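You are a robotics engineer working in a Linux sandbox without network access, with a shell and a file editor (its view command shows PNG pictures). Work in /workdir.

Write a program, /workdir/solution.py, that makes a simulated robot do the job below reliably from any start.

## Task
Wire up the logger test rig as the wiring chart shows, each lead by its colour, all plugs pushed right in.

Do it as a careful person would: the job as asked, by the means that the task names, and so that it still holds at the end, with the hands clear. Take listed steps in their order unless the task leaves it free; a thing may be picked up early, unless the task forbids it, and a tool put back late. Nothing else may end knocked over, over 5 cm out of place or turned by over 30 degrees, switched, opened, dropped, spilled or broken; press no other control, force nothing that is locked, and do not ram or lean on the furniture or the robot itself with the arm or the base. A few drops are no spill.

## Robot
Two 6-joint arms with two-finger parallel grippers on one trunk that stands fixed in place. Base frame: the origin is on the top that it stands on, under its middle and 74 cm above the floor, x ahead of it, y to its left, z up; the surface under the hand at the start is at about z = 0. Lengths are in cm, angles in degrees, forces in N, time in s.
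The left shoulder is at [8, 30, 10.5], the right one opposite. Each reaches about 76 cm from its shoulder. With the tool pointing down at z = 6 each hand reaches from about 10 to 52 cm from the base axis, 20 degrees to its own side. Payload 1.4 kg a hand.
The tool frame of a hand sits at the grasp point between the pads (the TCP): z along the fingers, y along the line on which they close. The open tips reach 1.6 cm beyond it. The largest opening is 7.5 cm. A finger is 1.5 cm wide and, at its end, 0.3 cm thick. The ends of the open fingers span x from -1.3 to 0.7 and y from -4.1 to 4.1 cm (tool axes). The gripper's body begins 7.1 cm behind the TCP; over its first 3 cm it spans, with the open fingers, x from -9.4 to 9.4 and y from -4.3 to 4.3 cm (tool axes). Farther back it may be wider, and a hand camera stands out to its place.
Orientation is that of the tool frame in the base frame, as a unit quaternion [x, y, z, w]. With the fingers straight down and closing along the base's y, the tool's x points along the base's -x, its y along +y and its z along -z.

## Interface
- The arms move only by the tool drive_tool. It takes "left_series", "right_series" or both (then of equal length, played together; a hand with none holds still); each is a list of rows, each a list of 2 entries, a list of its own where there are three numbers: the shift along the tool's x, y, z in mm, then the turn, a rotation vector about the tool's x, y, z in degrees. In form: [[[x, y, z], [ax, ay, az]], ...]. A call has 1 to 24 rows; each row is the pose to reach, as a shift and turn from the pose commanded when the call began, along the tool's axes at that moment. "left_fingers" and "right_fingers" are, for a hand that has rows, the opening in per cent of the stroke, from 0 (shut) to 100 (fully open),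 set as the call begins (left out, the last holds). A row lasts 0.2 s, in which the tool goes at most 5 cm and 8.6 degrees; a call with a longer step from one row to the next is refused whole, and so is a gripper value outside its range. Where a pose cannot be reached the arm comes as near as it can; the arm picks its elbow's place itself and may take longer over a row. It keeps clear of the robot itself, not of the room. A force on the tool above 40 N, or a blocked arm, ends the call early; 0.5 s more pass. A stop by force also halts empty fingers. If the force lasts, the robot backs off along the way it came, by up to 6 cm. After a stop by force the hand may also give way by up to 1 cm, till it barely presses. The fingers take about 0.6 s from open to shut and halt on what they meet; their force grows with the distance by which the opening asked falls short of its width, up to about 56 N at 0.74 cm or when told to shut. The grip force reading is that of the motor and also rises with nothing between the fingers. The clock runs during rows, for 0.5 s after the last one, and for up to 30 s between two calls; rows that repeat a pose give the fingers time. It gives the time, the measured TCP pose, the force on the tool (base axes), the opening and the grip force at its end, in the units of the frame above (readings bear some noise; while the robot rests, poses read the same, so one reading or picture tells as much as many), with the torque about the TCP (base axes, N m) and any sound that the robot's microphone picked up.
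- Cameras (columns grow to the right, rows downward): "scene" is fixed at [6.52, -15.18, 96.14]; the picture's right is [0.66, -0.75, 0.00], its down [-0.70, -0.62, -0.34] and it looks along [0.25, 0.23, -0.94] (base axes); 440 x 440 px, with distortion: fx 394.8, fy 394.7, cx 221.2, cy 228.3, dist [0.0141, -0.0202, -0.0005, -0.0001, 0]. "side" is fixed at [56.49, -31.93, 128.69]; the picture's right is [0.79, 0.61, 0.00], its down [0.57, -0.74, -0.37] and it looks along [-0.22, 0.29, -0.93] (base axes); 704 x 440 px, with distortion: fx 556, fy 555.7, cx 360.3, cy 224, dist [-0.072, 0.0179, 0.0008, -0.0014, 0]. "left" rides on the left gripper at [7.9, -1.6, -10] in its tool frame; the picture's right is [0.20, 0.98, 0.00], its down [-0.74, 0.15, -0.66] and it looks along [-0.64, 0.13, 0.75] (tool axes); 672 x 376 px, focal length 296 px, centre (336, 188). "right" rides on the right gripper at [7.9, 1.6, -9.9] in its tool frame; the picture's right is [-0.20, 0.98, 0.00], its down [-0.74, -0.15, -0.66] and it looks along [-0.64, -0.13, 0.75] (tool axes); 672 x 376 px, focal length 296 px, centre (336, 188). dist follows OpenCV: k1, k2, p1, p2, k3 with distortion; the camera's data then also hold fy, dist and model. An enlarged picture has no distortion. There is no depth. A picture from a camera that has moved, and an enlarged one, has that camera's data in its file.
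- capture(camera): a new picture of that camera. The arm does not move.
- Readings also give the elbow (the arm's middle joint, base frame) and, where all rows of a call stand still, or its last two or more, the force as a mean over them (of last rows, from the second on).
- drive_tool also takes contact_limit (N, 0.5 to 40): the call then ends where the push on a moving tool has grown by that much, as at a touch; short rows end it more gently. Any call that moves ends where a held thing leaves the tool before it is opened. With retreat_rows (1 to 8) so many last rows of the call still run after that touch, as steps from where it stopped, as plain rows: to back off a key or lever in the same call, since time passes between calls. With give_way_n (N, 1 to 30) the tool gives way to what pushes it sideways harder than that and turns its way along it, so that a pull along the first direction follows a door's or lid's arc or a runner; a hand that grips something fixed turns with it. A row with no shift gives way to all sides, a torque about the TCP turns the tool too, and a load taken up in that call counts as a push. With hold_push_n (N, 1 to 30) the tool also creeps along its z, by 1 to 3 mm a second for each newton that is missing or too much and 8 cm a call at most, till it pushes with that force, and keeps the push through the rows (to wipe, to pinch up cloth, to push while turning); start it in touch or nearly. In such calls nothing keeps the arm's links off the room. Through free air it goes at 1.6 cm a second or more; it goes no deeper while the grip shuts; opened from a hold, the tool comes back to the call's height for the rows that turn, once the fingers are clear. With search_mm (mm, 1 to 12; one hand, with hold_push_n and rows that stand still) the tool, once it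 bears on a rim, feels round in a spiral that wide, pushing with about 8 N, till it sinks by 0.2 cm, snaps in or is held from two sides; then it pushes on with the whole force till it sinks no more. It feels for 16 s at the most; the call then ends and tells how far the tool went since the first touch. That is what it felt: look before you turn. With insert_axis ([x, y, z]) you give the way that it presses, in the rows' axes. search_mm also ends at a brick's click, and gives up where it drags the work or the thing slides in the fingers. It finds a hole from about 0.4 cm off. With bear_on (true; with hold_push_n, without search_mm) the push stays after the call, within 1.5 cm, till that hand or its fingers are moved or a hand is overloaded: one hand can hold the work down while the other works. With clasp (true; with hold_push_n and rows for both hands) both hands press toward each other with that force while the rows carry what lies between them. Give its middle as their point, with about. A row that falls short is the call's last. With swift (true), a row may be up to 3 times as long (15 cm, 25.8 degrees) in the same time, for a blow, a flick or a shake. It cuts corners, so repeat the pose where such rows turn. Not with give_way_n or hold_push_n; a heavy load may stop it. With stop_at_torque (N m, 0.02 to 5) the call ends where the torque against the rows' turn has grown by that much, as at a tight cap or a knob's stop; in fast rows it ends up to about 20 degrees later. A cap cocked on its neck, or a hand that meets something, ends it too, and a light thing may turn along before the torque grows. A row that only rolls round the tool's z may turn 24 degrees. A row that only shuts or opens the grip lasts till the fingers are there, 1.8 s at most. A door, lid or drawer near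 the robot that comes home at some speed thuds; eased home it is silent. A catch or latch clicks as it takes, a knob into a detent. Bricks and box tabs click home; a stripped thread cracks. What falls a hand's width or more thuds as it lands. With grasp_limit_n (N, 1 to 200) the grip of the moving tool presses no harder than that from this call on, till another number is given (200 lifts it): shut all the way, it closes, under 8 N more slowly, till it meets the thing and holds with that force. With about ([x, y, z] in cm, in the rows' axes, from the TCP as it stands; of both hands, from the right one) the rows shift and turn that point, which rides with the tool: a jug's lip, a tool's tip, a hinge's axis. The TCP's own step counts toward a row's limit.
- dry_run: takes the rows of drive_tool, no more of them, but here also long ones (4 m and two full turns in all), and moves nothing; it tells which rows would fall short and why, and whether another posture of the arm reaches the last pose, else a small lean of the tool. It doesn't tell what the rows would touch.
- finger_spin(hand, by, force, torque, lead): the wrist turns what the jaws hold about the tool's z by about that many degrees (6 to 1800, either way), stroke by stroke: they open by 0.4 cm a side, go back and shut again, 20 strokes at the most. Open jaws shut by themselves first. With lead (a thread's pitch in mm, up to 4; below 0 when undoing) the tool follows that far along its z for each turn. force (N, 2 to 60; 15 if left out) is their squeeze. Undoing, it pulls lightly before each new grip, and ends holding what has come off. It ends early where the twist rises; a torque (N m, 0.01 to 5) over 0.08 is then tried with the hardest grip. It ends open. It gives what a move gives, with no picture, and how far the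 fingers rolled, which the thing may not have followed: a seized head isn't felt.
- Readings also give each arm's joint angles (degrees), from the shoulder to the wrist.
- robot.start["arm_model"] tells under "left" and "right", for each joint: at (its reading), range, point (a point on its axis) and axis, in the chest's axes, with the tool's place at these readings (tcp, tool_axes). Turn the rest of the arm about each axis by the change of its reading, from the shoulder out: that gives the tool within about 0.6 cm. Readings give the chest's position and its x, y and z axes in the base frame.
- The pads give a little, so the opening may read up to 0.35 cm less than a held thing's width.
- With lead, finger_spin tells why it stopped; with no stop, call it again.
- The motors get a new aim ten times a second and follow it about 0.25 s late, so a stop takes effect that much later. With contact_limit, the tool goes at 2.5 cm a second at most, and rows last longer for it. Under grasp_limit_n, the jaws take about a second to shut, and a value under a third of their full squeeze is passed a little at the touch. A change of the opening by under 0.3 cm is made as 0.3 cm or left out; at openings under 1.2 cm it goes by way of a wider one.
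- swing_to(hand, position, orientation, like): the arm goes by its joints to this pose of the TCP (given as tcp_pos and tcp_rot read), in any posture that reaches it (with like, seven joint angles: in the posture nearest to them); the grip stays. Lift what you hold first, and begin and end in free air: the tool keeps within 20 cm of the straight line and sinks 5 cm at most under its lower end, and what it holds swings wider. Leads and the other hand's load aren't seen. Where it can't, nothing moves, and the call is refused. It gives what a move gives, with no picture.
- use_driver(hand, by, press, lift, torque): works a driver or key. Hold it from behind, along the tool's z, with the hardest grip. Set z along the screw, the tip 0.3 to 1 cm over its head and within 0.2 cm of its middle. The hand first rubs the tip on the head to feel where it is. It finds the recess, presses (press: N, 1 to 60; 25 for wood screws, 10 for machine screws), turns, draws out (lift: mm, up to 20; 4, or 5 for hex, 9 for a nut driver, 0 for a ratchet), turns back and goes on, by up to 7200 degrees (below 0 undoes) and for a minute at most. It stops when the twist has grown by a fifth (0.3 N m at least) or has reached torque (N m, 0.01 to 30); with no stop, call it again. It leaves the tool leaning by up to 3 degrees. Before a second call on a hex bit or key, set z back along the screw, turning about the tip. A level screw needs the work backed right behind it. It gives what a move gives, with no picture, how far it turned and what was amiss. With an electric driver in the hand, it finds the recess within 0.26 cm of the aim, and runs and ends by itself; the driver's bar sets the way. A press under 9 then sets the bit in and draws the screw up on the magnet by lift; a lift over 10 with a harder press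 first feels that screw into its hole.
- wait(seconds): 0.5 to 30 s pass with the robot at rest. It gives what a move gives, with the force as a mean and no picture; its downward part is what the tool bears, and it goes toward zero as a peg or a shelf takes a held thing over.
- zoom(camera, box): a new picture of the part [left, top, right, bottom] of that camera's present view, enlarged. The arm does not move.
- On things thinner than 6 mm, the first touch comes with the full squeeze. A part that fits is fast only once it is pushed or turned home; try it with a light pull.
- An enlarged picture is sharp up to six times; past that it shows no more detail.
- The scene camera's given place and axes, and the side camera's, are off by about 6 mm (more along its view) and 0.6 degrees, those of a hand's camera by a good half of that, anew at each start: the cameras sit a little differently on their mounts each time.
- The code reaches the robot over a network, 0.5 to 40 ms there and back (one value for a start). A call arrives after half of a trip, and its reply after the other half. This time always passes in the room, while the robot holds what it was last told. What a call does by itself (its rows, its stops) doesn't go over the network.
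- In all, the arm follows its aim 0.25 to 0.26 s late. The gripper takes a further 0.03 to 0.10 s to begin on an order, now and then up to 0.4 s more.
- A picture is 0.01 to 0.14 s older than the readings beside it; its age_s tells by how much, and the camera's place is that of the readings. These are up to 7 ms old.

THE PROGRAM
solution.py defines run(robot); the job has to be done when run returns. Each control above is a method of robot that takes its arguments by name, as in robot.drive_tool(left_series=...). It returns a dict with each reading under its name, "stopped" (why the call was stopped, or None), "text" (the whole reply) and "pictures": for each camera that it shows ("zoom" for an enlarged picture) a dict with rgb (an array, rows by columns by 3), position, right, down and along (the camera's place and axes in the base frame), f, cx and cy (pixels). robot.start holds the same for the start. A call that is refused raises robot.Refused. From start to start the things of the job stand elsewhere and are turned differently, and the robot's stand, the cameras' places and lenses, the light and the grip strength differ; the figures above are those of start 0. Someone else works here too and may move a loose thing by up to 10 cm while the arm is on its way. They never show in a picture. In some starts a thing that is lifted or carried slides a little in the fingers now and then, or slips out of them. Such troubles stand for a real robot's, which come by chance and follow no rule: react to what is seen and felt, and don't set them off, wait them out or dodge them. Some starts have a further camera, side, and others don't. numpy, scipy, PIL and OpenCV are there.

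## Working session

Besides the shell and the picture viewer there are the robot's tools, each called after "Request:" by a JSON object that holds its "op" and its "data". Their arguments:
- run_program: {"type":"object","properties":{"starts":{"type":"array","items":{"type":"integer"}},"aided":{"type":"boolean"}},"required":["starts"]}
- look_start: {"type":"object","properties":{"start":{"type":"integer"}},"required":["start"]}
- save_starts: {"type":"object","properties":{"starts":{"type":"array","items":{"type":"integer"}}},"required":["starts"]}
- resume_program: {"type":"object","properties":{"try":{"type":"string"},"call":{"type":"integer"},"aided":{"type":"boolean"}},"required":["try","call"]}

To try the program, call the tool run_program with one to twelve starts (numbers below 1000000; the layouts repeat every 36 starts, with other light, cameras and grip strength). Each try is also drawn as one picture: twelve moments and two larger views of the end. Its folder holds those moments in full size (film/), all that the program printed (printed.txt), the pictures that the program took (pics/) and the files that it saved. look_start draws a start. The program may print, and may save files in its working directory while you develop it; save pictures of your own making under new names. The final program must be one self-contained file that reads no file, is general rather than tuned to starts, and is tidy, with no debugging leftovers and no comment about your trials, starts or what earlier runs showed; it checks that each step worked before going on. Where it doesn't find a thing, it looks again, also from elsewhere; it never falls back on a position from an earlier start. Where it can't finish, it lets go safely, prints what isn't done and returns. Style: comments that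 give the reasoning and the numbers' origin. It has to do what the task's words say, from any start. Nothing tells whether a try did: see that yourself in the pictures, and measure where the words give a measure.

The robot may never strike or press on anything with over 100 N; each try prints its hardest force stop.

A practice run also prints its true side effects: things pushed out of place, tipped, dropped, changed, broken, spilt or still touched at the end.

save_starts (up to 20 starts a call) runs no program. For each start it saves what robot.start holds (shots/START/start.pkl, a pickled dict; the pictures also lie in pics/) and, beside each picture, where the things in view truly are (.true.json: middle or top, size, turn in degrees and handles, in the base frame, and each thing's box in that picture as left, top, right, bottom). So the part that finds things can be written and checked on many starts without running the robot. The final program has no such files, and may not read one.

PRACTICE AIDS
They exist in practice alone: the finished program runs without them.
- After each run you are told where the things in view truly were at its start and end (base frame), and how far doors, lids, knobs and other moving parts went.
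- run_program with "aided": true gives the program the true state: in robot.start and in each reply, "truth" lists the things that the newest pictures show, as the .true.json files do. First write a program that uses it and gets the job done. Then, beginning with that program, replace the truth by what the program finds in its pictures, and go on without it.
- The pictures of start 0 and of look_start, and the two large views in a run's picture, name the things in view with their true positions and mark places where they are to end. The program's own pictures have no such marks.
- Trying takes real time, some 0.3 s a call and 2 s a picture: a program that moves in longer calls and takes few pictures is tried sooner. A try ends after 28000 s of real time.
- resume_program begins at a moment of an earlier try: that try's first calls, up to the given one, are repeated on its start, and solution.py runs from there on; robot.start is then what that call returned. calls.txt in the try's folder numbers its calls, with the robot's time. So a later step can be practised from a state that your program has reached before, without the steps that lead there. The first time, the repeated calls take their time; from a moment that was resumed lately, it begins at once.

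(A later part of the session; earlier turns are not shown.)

View /workdir/dev/v/a.png

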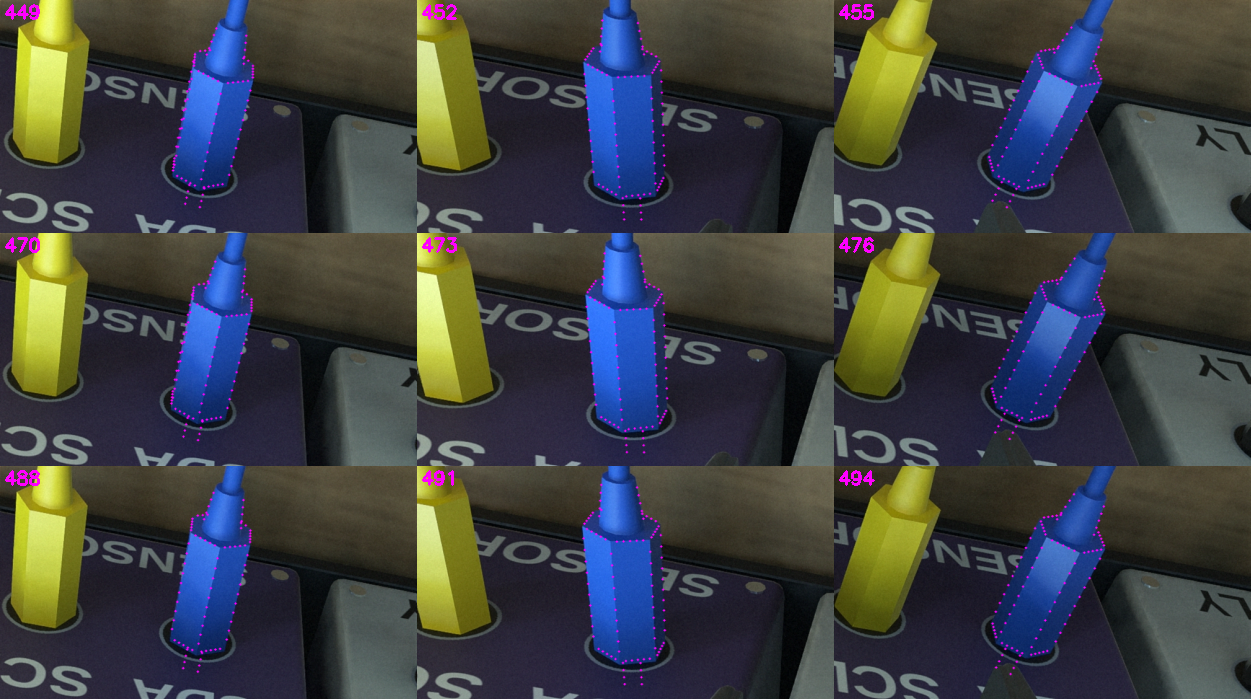

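```bash
cd /workdir/dev; cat mk.sh build.sh; wc -l p?_*.py; cat p1_base.py p2_arm.py
```

```text
#!/bin/bash
cd /workdir/dev; ./build.sh p1_base.py p2_arm.py p3_rig.py p4_see.py p5_grip.py p6_job.py rec.py; python3 -m pyflakes ../solution.py 2>/dev/null; python3 -c "import ast;ast.parse(open('/workdir/solution.py').read())"
#!/bin/bash
cd /workdir/dev; cat "$@" > ../solution.py
   174 p1_base.py
   256 p2_arm.py
   212 p3_rig.py
   425 p4_see.py
   289 p5_grip.py
   592 p6_job.py
  1948 total
import collections
import contextlib
import copy
import functools
import itertools

import cv2
import numpy as np
from scipy import ndimage
from scipy.spatial import KDTree
from scipy.spatial.transform import Rotation

# ---------------------------------------------------------------------------------------------
# The things of the job. Lengths are in cm; the sizes were measured in hand-camera pictures.
# ---------------------------------------------------------------------------------------------

# All places are given in the rig's frame: x into the sockets, y to the left along their row, z up
# from the bench, with the origin under the logger's middle socket.
# Sockets are 3.4 apart within a unit and 5.8 across units.
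SOCKETS = {
    'SUPPLY PWR': 28.6, 'SUPPLY GND': 25.2, 'SENSOR SDA': 19.4, 'SENSOR SCL': 16.0,
    'LOGGER PWR': 10.2, 'LOGGER GND': 6.8, 'LOGGER SDA': 3.4, 'LOGGER SCL': 0.0,
    'LOGGER TX': -3.4, 'LOGGER RX': -6.8, 'LOGGER PPS': -10.2,
    'RECEIVER TX': -16.0, 'RECEIVER RX': -19.4, 'RECEIVER PPS': -22.8}
SOCKET_Z = 4.6
RIG_BOX = np.array([[-0.05, -25.3, 0], [10, 31.1, 8.3]])      # the four units; their base plate is 0.5 wider
SCREWS_Y = (21.3, 14.1, 12.1, -12.1, -14.1, -24.7)   # lower corners of the three dark fronts
SCREW_Z = 1.4
LANDMARKS = np.array([[0, y, SOCKET_Z] for y in SOCKETS.values()] + [[-0.025, y, SCREW_Z] for y in SCREWS_Y])

# The wiring chart that stands behind the rig, line by line.
CHART = {
    'red': ('SUPPLY PWR', 'LOGGER PWR'),
    'black': ('SUPPLY GND', 'LOGGER GND'),
    'blue': ('SENSOR SDA', 'LOGGER SDA'),
    'yellow': ('SENSOR SCL', 'LOGGER SCL'),
    'green': ('LOGGER TX', 'RECEIVER RX'),
    'orange': ('LOGGER RX', 'RECEIVER TX'),
    'white': ('LOGGER PPS', 'RECEIVER PPS')}
COLOUR_OF = {socket: colour for colour, sockets in CHART.items() for socket in sockets}
OTHER_END = {one: other for sockets in CHART.values() for one, other in (sockets, sockets[::-1])}

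HANDS = ('left', 'right')


class Trouble(Exception):
    """A step did not work out. The job then tidies up, looks again and tries anew."""


class Caught(Trouble):
    """A lead holds the hand back."""


# ---------------------------------------------------------------------------------------------
# Geometry. Poses are 4 x 4 matrices.
# ---------------------------------------------------------------------------------------------

def rot(vector):
    """Rotation matrix of a rotation vector in degrees."""
    return cv2.Rodrigues(np.radians(np.asarray(vector, float)))[0]


def rotvec(matrix):
    return Rotation.from_matrix(matrix).as_rotvec(degrees=True)


def pose(position=(0, 0, 0), rotation=np.eye(3)):
    T = np.eye(4)
    T[:3, :3], T[:3, 3] = rotation, position
    return T


def inv(T):
    return pose(-T[:3, :3].T @ T[:3, 3], T[:3, :3].T)


def apply(T, points):
    return np.asarray(points, float) @ T[:3, :3].T + T[:3, 3]


def shifted(T, by):
    return pose(T[:3, 3] + by, T[:3, :3])


def nudge(values):
    """The pose of a shift (cm) and a rotation vector (degrees)."""
    return pose(values[:3], rot(values[3:]))


def difference(A, B):
    """Shift and rotation vector, in the axes that both are given in, that take pose B to pose A."""
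    return np.r_[A[:3, 3] - B[:3, 3], rotvec(A[:3, :3] @ B[:3, :3].T)]


def heading(T):
    """Direction of a frame's x axis seen from above, in degrees."""
    return np.degrees(np.arctan2(T[1, 0], T[0, 0]))


def wrap(angle):
    return (angle + 180) % 360 - 180


def route(start, ends, step, turn):
    """Poses along straight lines through `ends`, at most `step` cm and `turn` degrees apart."""
    path = [start]
    for end in ends:
        start, way = path[-1], difference(end, path[-1])
        count = int(max(np.linalg.norm(way[:3]) / step, np.linalg.norm(way[3:]) / turn)) + 1
        path += [pose(start[:3, 3] + way[:3] * k / count, rot(way[3:] * k / count) @ start[:3, :3])
                 for k in range(1, count + 1)]
    return path[1:]


def tool_axes(yaw, tilt):
    """Fingers down, closing across the heading `yaw`, their tips leaning ahead by `tilt`."""
    return rot([0, 0, yaw]) @ rot([0, -tilt, 0]) @ np.diag([-1.0, 1.0, -1.0])


class View:
    """One hand-camera picture, with the arm's state and the best estimate of where it was taken."""

    def __init__(self, picture, arm):
        self.rgb = np.ascontiguousarray(picture['rgb'])
        self.arm, self.joints, self.opening, self.filled = arm, arm.joints, arm.opening, set(arm.filled)
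        self.f = picture['f']
        # The given centre counts from the picture's corner, arrays count from its first pixel's middle.
        self.centre = np.array([picture['cx'], picture['cy']]) - 0.5
        axes = np.stack([picture['right'], picture['down'], picture['along']], axis=1)
        self.read = pose(picture['position'], Rotation.from_matrix(axes).as_matrix())
        self.lash = arm.lash
        self.T = arm.camera_of(self)

    def shares(self):
        return paint_shares(self.rgb, self.arm.wood)

    def tones(self):
        """The square root evens out the edges of dark and of bright things."""
        return cv2.GaussianBlur(np.sqrt(self.rgb.astype(np.float32)), (0, 0), 0.8)

    def blind(self):
        return blind(self)

    def project(self, points, T=None):
        local = apply(inv(self.T if T is None else T), points)
        return local[..., :2] / np.maximum(local[..., 2:], 0.5) * self.f + self.centre

    def rays(self, pixels):
        pixels = np.asarray(pixels, float)
        return np.concatenate([(pixels - self.centre) / self.f, np.ones_like(pixels[..., :1])], -1) @ self.T[:3, :3].T

    def slopes(self, points):
        """How the points' pixels move per cm that the points move: an array of 2 x 3 matrices."""
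        local = apply(inv(self.T), points)
        J = np.zeros((len(local), 2, 3))
        J[:, 0, 0] = J[:, 1, 1] = 1
        J[:, :, 2] = -local[:, :2] / local[:, 2:]
        return (J * (self.f / local[:, 2])[:, None, None]) @ self.T[:3, :3].T

    def inside(self, pixels, margin=0):
        size = np.array(self.rgb.shape[1::-1])
        return ((pixels >= margin) & (pixels <= size - 1 - margin)).all(axis=-1)

    def flatten(self, image, origin, across, down, size):
        """The picture as it would look printed on the plane origin + column * across + row * down."""
        K = np.array([[self.f, 0, self.centre[0]], [0, self.f, self.centre[1]], [0, 0, 1]])
        H = K @ self.T[:3, :3].T @ np.stack([across, down, origin - self.T[:3, 3]], axis=1)
        flat = cv2.warpPerspective(image, H, size, flags=cv2.INTER_LINEAR | cv2.WARP_INVERSE_MAP)
        columns, rows = np.meshgrid(np.arange(size[0]), np.arange(size[1]))
        flat[H[2, 0] * columns + H[2, 1] * rows + H[2, 2] < 1] = 0      # behind the camera
        return flat


# ---------------------------------------------------------------------------------------------
# The arms
# ---------------------------------------------------------------------------------------------

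class Arm:
    """Kinematics and motion of one arm, in true poses rather than in those that the motors read.

    `errors` holds what lies between the two, and is fitted to pictures by Calibration.
    """
    JOINTS = [0, 1, 3, 4, 5, 6]     # the readings list seven joints, of which the third is fixed
    BASE, OFFSETS, SAG, MOUNT = slice(0, 6), slice(6, 12), slice(12, 15), slice(15, 21)
    # BASE: the robot's place (cm) and turn (degrees) in the rig's frame. OFFSETS: of each joint
    # (degrees). SAG: of the three lifting joints (degrees per N m). MOUNT: the camera's shift and
    # turn on the hand. The spreads follow the robot's data sheet.
    USUAL = np.r_[-45, np.zeros(11), 0.04, 0.07, 0.25, np.zeros(6)]
    SPREAD = np.r_[50, 50, 0.6, 1.0, 1.0, 20, 0.1, 1.0, 1.0, 2.0, 2.0, 2.0, 0.02, 0.03, 0.1,
                   0.25, 0.25, 0.4, 0.35, 0.35, 0.35]
    # Measured on the arm: free play of the first joint to either side (degrees), how far each joint
    # trails its command through friction (degrees), and the joints' stiffness (N m per radian).
    LASH = 0.16
    FRICTION = np.array([0.2, 0.42, 0.4, 0.35, 0.3, 0.25])
    STIFFNESS = np.array([80, 80, 80, 10, 10, 10])
    TRIM = np.array([0, -0.1, -0.15, 0, 0, 0])      # first guess of what offsets the droop (degrees)
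    STRAIN = np.array([2, 2, 2, 5, 5, 5])           # how far some 6 N at the fingertips bend the joints

    def __init__(self, robot, name, filled):
        self.robot, self.name = robot, name
        self.filled = filled        # the job's set of sockets with a plug in them: these look different
        self.side = 1 if name == 'left' else -1
        model, chest = robot.start['arm_model'][name], np.array(robot.start['chest position'])
        self.zero = np.array(model['at'])[self.JOINTS]
        self.limits = np.array(model['range'])[self.JOINTS] + [1.2, -1.2]      # room for trim and friction
        self.limits[2, 0] = 18      # the arm is at full stretch with its elbow at 14, and must not fold over there
        self.points = np.array(model['point'])[self.JOINTS] + chest
        axes = np.array(model['axis'])[self.JOINTS]
        self.axes = axes / np.linalg.norm(axes, axis=1, keepdims=True)
        tool = Rotation.from_matrix(np.array(model['tool_axes']).T).as_matrix()
        self.tool_at_zero = pose(np.array(model['tcp']) + chest, tool)
        self.errors = self.USUAL.copy()
        self.trim, self.strain, self.margin = self.TRIM.copy(), 0, 0
        self.calibration, self.wood = Calibration(self), None
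        self.joints, self.lash = self.zero, 0.0
        self.take(robot.start)
        self.aim = self.read        # the pose last commanded, on which the next rows build
        self.meant = self.joints    # the joint readings that were meant by it
        self.asked = self.opening   # the opening last given to `fingers`
        self.lens = View(robot.start['pictures'][name], self)
        self.mount = inv(self.read) @ self.lens.read

    def take(self, reply):
        name, before = self.name, self.joints
        self.reply = reply
        self.opening = reply[name + '_width']
        # The joints are given to 0.1 degrees only; the tool's pose, given to 0.01 cm, sharpens them.
        read = pose(reply[name + '_tcp_pos'], Rotation.from_quat(reply[name + '_tcp_rot']).as_matrix())
        joints = np.array(reply[name + '_joint angles'])[self.JOINTS]
        now, J = self.jacobian(joints)
        weights = 1 / np.repeat([0.012, 0.06], 3)
        J, miss = weights[:, None] * J, weights * difference(read, now)
        self.joints = joints + np.linalg.solve(J.T @ J + np.eye(6) / 0.04 ** 2, J.T @ miss)
        self.read = self.chain(self.joints)[0]
        self.lash = float(np.clip(self.lash + before[0] - self.joints[0], -self.LASH, self.LASH))

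    # -- kinematics

    def chain(self, joints):
        """The tool's pose in the base frame, and each joint's axis and a point on it."""
        T, axes, points = np.eye(4), [], []
        for axis, point, angle in zip(self.axes, self.points, joints - self.zero):
            axes.append(T[:3, :3] @ axis)
            points.append(T[:3, :3] @ point + T[:3, 3])
            R = rot(axis * angle)
            T = T @ pose(point - R @ point, R)
        return T @ self.tool_at_zero, np.array(axes), np.array(points)

    def jacobian(self, joints):
        """The tool's pose, and its shift (cm) and turn (degrees) per degree of each joint."""
        T, axes, points = self.chain(joints)
        return T, np.hstack([np.radians(np.cross(axes, T[:3, 3] - points)), axes]).T

    def gravity(self, joints):
        """Torque of the arm's own weight on the three lifting joints (N m).

        The masses (kg) of upper arm, forearm and hand are rough: the sag per N m is fitted.
        """
        T, axes, points = self.chain(joints)
        loads = [((points[1] + points[2]) / 2, 1.2), ((points[2] + points[3]) / 2, 1.0),
                 (0.7 * points[4] + 0.3 * T[:3, 3], 1.2)]
        levers = [sum(mass * (middle - points[j]) for middle, mass in loads[j - 1:]) for j in (1, 2, 3)]
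        return 0.0981 * np.cross(axes[1:4], levers)[:, 2] * -1

    def true_joints(self, joints, lash):
        return joints + self.errors[self.OFFSETS] + np.r_[lash, self.errors[self.SAG] * self.gravity(joints), 0, 0]

    @property
    def base(self):
        return nudge(self.errors[self.BASE])

    @property
    def tool(self):
        return self.base @ self.chain(self.true_joints(self.joints, self.lash))[0]

    @property
    def goal(self):
        return self.base @ self.chain(self.true_joints(self.meant, self.lash))[0]

    @property
    def camera_on_tool(self):
        return self.mount @ nudge(self.errors[self.MOUNT])

    def camera_of(self, view):
        hand = self.base @ self.chain(self.true_joints(view.joints, view.lash))[0]
        return hand @ inv(self.chain(view.joints)[0]) @ view.read @ nudge(self.errors[self.MOUNT])

    def solve(self, T, joints=None):
        """The joint readings at which the tool truly is at T, and what they miss it by.

        The miss is in cm, with 8 degrees counting as 1 cm. Out of reach, the tool comes as near as it can.
        """
        joints = np.clip(self.joints if joints is None else joints, *self.limits.T)
        goal, weights = inv(self.base) @ T, np.repeat([1, 1 / 8], 3)
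        for _ in range(50):
            now, J = self.jacobian(self.true_joints(joints, self.lash))
            J, miss = weights[:, None] * J, weights * difference(goal, now)
            # A joint that is drawn against its limit leaves the work to the others. Large misses damp the steps.
            pull = J.T @ miss
            J = J * np.where(pull < 0, joints > self.limits[:, 0], joints < self.limits[:, 1])
            step = np.linalg.solve(J.T @ J + (2e-5 + 1e-3 * np.linalg.norm(miss)) * np.eye(6), J.T @ miss)
            joints, before = np.clip(joints + step * 25 / max(25, np.abs(step).max()), *self.limits.T), joints
            if np.abs(joints - before).max() < 0.003:
                break
        return joints, np.linalg.norm(miss)

    def crowding(self, joints):
        """The outward shift that keeps the hand off the arm's own foot, which is 10.5 high; mostly zero.

        The robot stops where the camera comes within 9.7 cm of it or the fingers' root within 15.5.
        Both get 0.7 cm more here, and more again each time the robot stops all the same.
        """
        away = apply(self.chain(joints)[0], [self.mount[:3, 3], [-6, 0, -5.6]]) - self.points[0] * [1, 1, 0]
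        needed = np.sqrt(np.maximum(np.square(np.add([10.4, 16.2], self.margin)) - np.maximum(away[:, 2] - 10.5, 0) ** 2, 0))
        shares = np.maximum(needed / np.hypot(away[:, 0], away[:, 1]) - 1, 0)
        return self.base[:3, :2] @ (shares @ away[:, :2])

    def reaches(self, T):
        """Whether the arm gets to a pose with something to spare at every joint."""
        joints, miss = self.solve(T, self.zero)
        spare = min((joints - self.limits[:, 0]).min(), (self.limits[:, 1] - joints).min())
        return miss < 0.05 and spare > 0.8 and not self.crowding(joints).any()

    def leaning(self, position, yaw=0, tilt=4):
        """The most upright pose at this place, from `tilt` on, that the arm reaches; else None."""
        poses = (pose(position, tool_axes(yaw, t)) for t in range(tilt, 50, 4))
        return next(filter(self.reaches, poses), None)

    def yielding(self, joints, push, point):
        """How far the joints give when the hand pushes with `push` N along x at a point."""
        T, J = self.jacobian(joints)
        force = self.base[0, :3] * push
        moment = np.cross(apply(inv(self.base), point) - T[:3, 3], force)
        return np.degrees((np.degrees(J[:3].T @ force) + J[3:].T @ moment) / 100 / self.STIFFNESS)

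    # -- senses and motion

    def look(self, within=1.0):
        """A whole picture. The landmarks in it refine the arm's errors and tell the first joint's play."""
        view = View(self.robot.capture(camera=self.name)['pictures'][self.name], self)
        if self.calibration.add(view, within):
            self.lash = float(np.clip(self.lash + view.play[0], -2 * self.LASH, 2 * self.LASH))
        return view

    def zoom(self, point, width):
        """An enlarged picture that is `width` cm wide at the point."""
        camera = self.tool @ self.camera_on_tool
        size = np.array(self.lens.rgb.shape[1::-1])
        half = size / 2 * np.clip(width * self.lens.f / np.linalg.norm(point - camera[:3, 3]) / size[0], 1 / 6, 1)
        middle = np.clip(self.lens.project(point, camera), half, size - half)
        box = [int(v) for v in np.r_[middle - half, middle + half]]
        return View(self.robot.zoom(camera=self.name, box=box)['pictures']['zoom'], self)

    def play(self, poses, opening=None, squeeze=200):
        """Commands these poses of the base frame, one a row, and notes what was heard meanwhile."""
        options = {} if opening is None else {self.name + '_fingers': float(opening / 7.5 * 100), 'grasp_limit_n': squeeze}
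        poses, self.heard = route(self.aim, poses, 4.8, 8.3), ''      # a row's limits: 5 cm, 8.6 degrees
        for first in range(0, len(poses), 24):      # 24 rows fit in a call
            part = poses[first:first + 24]
            local = [inv(self.aim) @ T for T in part]
            rows = [[(10 * T[:3, 3]).tolist(), rotvec(T[:3, :3]).tolist()] for T in local]
            self.take(self.robot.drive_tool(**{self.name + '_series': rows}, **options))
            self.heard += str(self.reply.get('heard', ''))
            if self.reply['stopped'] or 'out of reach' in self.reply['text']:
                self.aim, self.meant = self.read, self.joints
                self.margin = min(self.margin + 0.5 * ("robot's body" in self.reply['text']), 2)
                raise Trouble(self.reply['stopped'] or 'a pose was out of reach')
            self.aim = part[-1]

    def follow(self, poses, pushes=None, point=None, opening=None):
        """Takes the tool through true poses, one a row, pushing along x at `point` with `pushes` N.

        Each joint is commanded ahead by its friction, and by what the push will bend it back.
        """
        joints, lash, lead, commands, misses = self.joints, self.lash, np.zeros(6), [], []
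        for k, T in enumerate(poses):
            before, (joints, miss) = joints, self.solve(T, joints)
            if self.crowding(joints).any():
                joints, miss = self.solve(shifted(T, self.crowding(joints)), joints)
            misses.append(miss)
            way = np.tanh((joints - before) / 0.04)
            lead = lead * (1 - np.abs(way)) + way * self.FRICTION
            lash = lash * (1 - abs(way[0])) - way[0] * self.LASH
            goal = joints + [self.lash - lash, 0, 0, 0, 0, 0]
            bend = 0 if pushes is None else self.yielding(goal, pushes[k], point)
            commands.append(self.chain(goal + self.trim + self.strain + lead + bend)[0])
        if max(misses) > 1:
            note('MISS', float(max(misses)), float(misses[-1]), poses[int(np.argmax(misses))][:3, 3])
        if max(misses) > 3:
            raise Trouble('the way leads out of reach')
        self.meant = joints
        self.play(commands, opening)
        return goal - self.joints

    def move(self, *targets, step=3.0, opening=None, strain=0):
        """Goes through true poses in straight lines, `step` cm a row. Gives how far it ends from the last (cm)."""
        self.strain = strain
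        miss = self.follow(route(self.goal, targets, step, 6) + [targets[-1]], opening=opening)
        lag = np.linalg.norm(difference(self.tool, self.goal)[:3])
        if lag < 0.5 and not np.any(strain):       # nothing holds the hand back, so the miss tells of the droop
            self.trim = np.clip(self.trim + 0.2 * np.clip(miss, -0.4, 0.4), -0.6, 0.6)
        return lag

    def settle(self, T, within=0.12):
        """Gets to within about a millimetre of a pose: each try scatters by that much.

        Where a lead holds the hand off, the joints are commanded beyond the pose, till the next plain move.
        """
        for _ in range(5):
            lag = self.move(T, step=0.5, strain=self.strain)
            if lag < within or (lag > 1 and np.any(self.strain)):       # a lead would have given way
                break
            if lag > 0.3:
                self.strain = np.clip(self.strain + 0.8 * (self.meant - self.joints), -self.STRAIN, self.STRAIN)
        return lag

    def fingers(self, opening, squeeze=200):
        """Sets the opening (cm) and the hardest squeeze (N); 200 means no limit."""
        self.asked = opening
        self.play([self.aim] * 3, opening, squeeze)

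    def swing(self, T):
        """Goes to a true pose by the joints. Unlike rows, this sets the command to a known pose."""
        self.meant = self.solve(T, self.zero)[0]
        self.aim = self.chain(self.meant)[0]
        self.take(self.robot.swing_to(hand=self.name, position=self.aim[:3, 3].tolist(),
                                      orientation=Rotation.from_matrix(self.aim[:3, :3]).as_quat().tolist()))
```

```bash
cd /workdir/dev; cat p3_rig.py
```

```text
# ---------------------------------------------------------------------------------------------
# Finding the rig, and the arms' errors with it
# ---------------------------------------------------------------------------------------------

FRONT_SCALE = 16        # px per cm at which the rig's front is searched


def ring_pattern(levels, radius, blur):
    """A round pattern whose brightness is given as (out to this radius, level) pairs."""
    half = int(radius * FRONT_SCALE)
    fine = (np.arange(-4 * half - 2, 4 * half + 2) + 0.5) / (4 * FRONT_SCALE)
    distance = np.hypot(*np.meshgrid(fine, fine))
    pattern = np.select([distance < reach for reach, _ in levels], [level for _, level in levels])
    pattern = cv2.resize(pattern.astype(np.float32), (2 * half + 1,) * 2, interpolation=cv2.INTER_AREA)
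    return cv2.GaussianBlur(pattern, (0, 0), blur * FRONT_SCALE)


def socket_pattern(on_white, blur, size=1.0):
    """A black disc of radius 0.78 with a bright rim, and a bright ring round the 0.22 hole."""
    levels = [(0.22, 0.1), (0.30, 0.6), (0.78, 0.0), (0.87, 0.8), (9, 0.9 if on_white else 0.2)]
    return ring_pattern([(reach * size, level) for reach, level in levels], 1.15 * size, blur)


def front_picture(view, origin, height):
    """Grey picture of an upright plane 90 cm wide from its top left corner, and a pixel's place."""
    across, down = np.array([0, -1, 0]) / FRONT_SCALE, np.array([0, 0, -1]) / FRONT_SCALE
    grey = cv2.cvtColor(view.rgb, cv2.COLOR_RGB2GRAY).astype(np.float32)
    # Smoothed to the search's own scale, so that thin rings do not fall between its pixels.
    nearest = abs(origin[0] - view.T[0, 3]) + 3
    grey = cv2.GaussianBlur(grey, (0, 0), max(0.3, 0.4 * view.f / nearest / FRONT_SCALE))
    flat = view.flatten(grey, origin, across, down, (90 * FRONT_SCALE, int(height * FRONT_SCALE)))
    return flat, lambda column, row: origin + column * across + row * down


def peak(scores, row, column):
    """Place of a maximum to a fraction of a pixel, from a parabola through its neighbours."""
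    def vertex(a, b, c):
        return 0.5 * (a - c) / min(a - 2 * b + c, -1e-6)
    return column + vertex(*scores[row, column - 1:column + 2]), row + vertex(*scores[row - 1:row + 2, column])


def socket_candidates(view):
    """Pixels that look like sockets on an upright front somewhere ahead of the robot."""
    # Any plane will do: a wrong one only changes the sockets' size.
    flat, place = front_picture(view, np.array([view.T[0, 3] + 25, view.T[1, 3] + 45, 16]), 26)
    best = np.zeros(flat.shape, np.float32)
    for size, on_white in itertools.product((0.65, 0.75, 0.87, 1.0, 1.15, 1.32, 1.52), (False, True)):
        pattern = socket_pattern(on_white, 0.06, size)
        half = len(pattern) // 2
        scores = cv2.matchTemplate(flat, pattern, cv2.TM_CCOEFF_NORMED)
        best = np.maximum(best, np.pad(scores, half))
    dark = cv2.erode(flat, np.ones((13, 13))) < 0.45 * np.median(view.rgb)     # not the wood's grain
    rows, columns = np.nonzero((best == ndimage.maximum_filter(best, 21)) & (best > 0.6) & dark)
    pixels = view.project(np.array([place(c, r) for r, c in zip(rows, columns)]).reshape(-1, 3))
    return pixels[view.inside(pixels, 5)]


def match_row(view):
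    """Names the sockets in a picture by their uneven spacing; gives [(index, pixel)].

    Rays through sockets, cut at the sockets' height, give the row as seen from above, but for a
    distortion that comes of the camera's unknown error. So the row is grown from two neighbours,
    each further socket being expected from the last few.
    """
    pixels = socket_candidates(view)
    rays = view.rays(pixels)
    pixels, rays = pixels[rays[:, 2] < -0.1], rays[rays[:, 2] < -0.1]
    spots = (view.T[:3, 3] + rays * ((SOCKET_Z - view.T[2, 3]) / rays[:, 2:])) @ [1, 1j, 0]
    row = LANDMARKS[:len(SOCKETS), 1]
    guesses = []
    for a, b in itertools.permutations(range(len(spots)), 2):
        span = (spots[a] - spots[b]) / 3.4j
        if not 0.7 < abs(span) < 1.4 or abs(np.angle(span, deg=True)) > 25:
            continue
        for first in np.flatnonzero(np.diff(row) > -4):
            hits = {first: a, first + 1: b}
            for index in sorted(set(range(len(row))) - set(hits), key=lambda i: abs(i - first - 0.5)):
                near, *_, far = sorted(hits, key=lambda i: abs(i - index))[:3]
                share = (row[index] - row[near]) / (row[near] - row[far])
                gaps = np.abs(spots[hits[near]] + share * (spots[hits[near]] - spots[hits[far]]) - spots)
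                if gaps.min() < min(0.2 + 0.05 * abs(row[index] - row[near]), 0.7):
                    hits[index] = gaps.argmin()
            guesses.append(set(hits.items()))
    best = max(guesses, key=len, default=set())
    rival = max((len(guess) for guess in guesses if not guess & best), default=0)
    return [(index, pixels[k]) for index, k in best] if len(best) >= max(8, rival + 2) else []


def find_landmarks(view, within):
    """Sockets and screws no farther than `within` from where they are expected: [(index, pixel)]."""
    top = SOCKET_Z + 3.5
    flat, place = front_picture(view, np.array([0, 45, top]), top + 2)
    found = []
    for index, mark in enumerate(LANDMARKS):
        ray = mark - view.T[:3, 3]
        distance = np.linalg.norm(ray)
        if ray[0] / distance < 0.45 or not view.inside(view.project(mark), 1.2 * view.f / distance):
            continue
        blur = max(0.04, 0.6 * distance / view.f)       # the lens spreads a point over about a pixel
        if index < len(SOCKETS):
            if list(SOCKETS)[index] in view.filled:
                continue
            pattern, least = socket_pattern(index < 2, blur), 0.72
        else:
            pattern, least = ring_pattern([(0.24, 1.0), (9, 0.0)], 0.45, blur), 0.8
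        half = len(pattern) // 2
        reach = half + int(within * FRONT_SCALE) + 1
        column, row = round((45 - mark[1]) * FRONT_SCALE), round((top - mark[2]) * FRONT_SCALE)
        scores = cv2.matchTemplate(flat[row - reach:row + reach + 1, column - reach:column + reach + 1],
                                   pattern, cv2.TM_CCOEFF_NORMED)
        r, c = np.unravel_index(scores.argmax(), scores.shape)
        if scores[r, c] > least and 0 < min(r, c) and max(r, c) < len(scores) - 1:
            c, r = peak(scores, r, c)
            found.append((index, view.project(place(column - reach + half + c, row - reach + half + r))))
    return found


class Calibration:
    """Fits one arm's errors, and with them its place before the rig, to all landmarks it has seen."""
    # Each picture is off a little on its own (degrees at each joint): play, and the readings' rounding.
    PLAY = np.array([0.08, 0.03, 0.03, 0.06, 0.06, 0.06])

    def __init__(self, arm):
        self.arm = arm
        self.count = 0          # of all views taken in
        self.sightings = []     # those since the rig last may have moved
        self.prior = Arm.USUAL, np.diag(Arm.SPREAD ** -2.0)     # what was known before them: errors, inverse covariance
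        self.information = self.prior[1]

    def linearise(self, view, found):
        """Pixel residuals of a view's landmarks, and their slopes by the arm's errors."""
        arm = self.arm
        view.T, base = arm.camera_of(view), arm.base
        marks = LANDMARKS[[index for index, _ in found]]
        _, axes, points = arm.chain(arm.true_joints(view.joints, view.lash))

        def turns(axes, points):
            return np.radians(np.cross(axes[None], marks[:, None] - points))

        def shifts(axes):
            return np.broadcast_to(axes, (len(marks), 3, 3))

        joints = turns(axes @ base[:3, :3].T, apply(base, points))
        camera = view.T[:3, :3].T
        motions = np.concatenate([shifts(np.eye(3)), turns(np.eye(3), base[:3, 3]), joints,
                                  joints[:, 1:4] * arm.gravity(view.joints)[:, None],
                                  shifts(camera), turns(camera, view.T[:3, 3])], axis=1)
        slopes = -view.slopes(marks) @ motions.transpose(0, 2, 1)
        return (view.project(marks) - [pixel for _, pixel in found]).ravel(), slopes.reshape(2 * len(marks), -1)

    def weights(self, view, residuals, slopes, noise):
        """Inverse covariance of a view's residuals: pixel noise plus play, outliers counting less."""
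        play = slopes[:, Arm.OFFSETS] * self.PLAY
        spread = np.full(len(residuals), noise * np.sqrt(view.f / 296))
        for _ in range(3):
            W = np.linalg.inv(np.diag(spread ** 2) + play @ play.T)
            own = np.linalg.norm((spread ** 2 * (W @ residuals)).reshape(-1, 2), axis=1).repeat(2)
            spread = np.maximum(spread, own / 1.5)
        return W

    def fit(self, sightings, noises):
        """One Gauss-Newton step for each pixel noise given: a large one first keeps the steps tame."""
        arm = self.arm
        for noise in noises:
            expected, H = self.prior
            g = H @ (arm.errors - expected)
            for view, found in sightings:
                residuals, slopes = self.linearise(view, found)
                weighted = slopes.T @ self.weights(view, residuals, slopes, noise)
                H, g = H + weighted @ slopes, g + weighted @ residuals
            arm.errors, self.information = arm.errors - np.linalg.solve(H, g), H

    def loosen(self):
        """Puts the rig's place in doubt by 0.3 cm and 0.5 degrees, and keeps what is known of the arm."""
        x, y = np.radians(self.arm.errors[:2])      # how the robot's place changes as the rig turns
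        motions = np.zeros((3, len(Arm.USUAL)))
        motions[:, [0, 1, 5]] = [0.3, 0, 0], [0, 0.1, 0], 0.5 * np.array([-y, x, 1])
        self.prior = self.arm.errors, np.linalg.inv(np.linalg.inv(self.information) + motions.T @ motions)
        self.sightings, self.information = [], self.prior[1]

    def place(self, view, found):
        """Sets the view's pose, with the share of its residuals that is the play's."""
        arm = self.arm
        residuals, slopes = self.linearise(view, found)
        weights = self.weights(view, residuals, slopes, 0.15)
        view.play = -self.PLAY ** 2 * (slopes[:, Arm.OFFSETS].T @ weights @ residuals)
        joints = arm.true_joints(view.joints, view.lash)
        view.T = arm.base @ arm.chain(joints + view.play)[0] @ inv(arm.base @ arm.chain(joints)[0]) @ view.T

    def add(self, view, within):
        """Takes in a view's landmarks, if it shows any. The first view needs no guess of the rig's place."""
        if not self.count:
            row = match_row(view)
            if not row:
                return False
            self.fit([(view, row)], (100, 100, 100, 2, 2, 2))
            view.T, within = self.arm.camera_of(view), 0.8
        found = find_landmarks(view, within)
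        if len(found) < (3 if self.count < 6 else 1):
            return False
        self.keep(view, found)
        self.place(view, found)
        return True

    def keep(self, view, found):
        kept = copy.copy(view)
        kept.rgb = None     # only its geometry is needed from here on
        self.sightings.append((kept, found))
        self.count += 1
        self.fit(self.sightings, (3, 0.15, 0.15) if len(self.sightings) < 8 else (0.15,))
```

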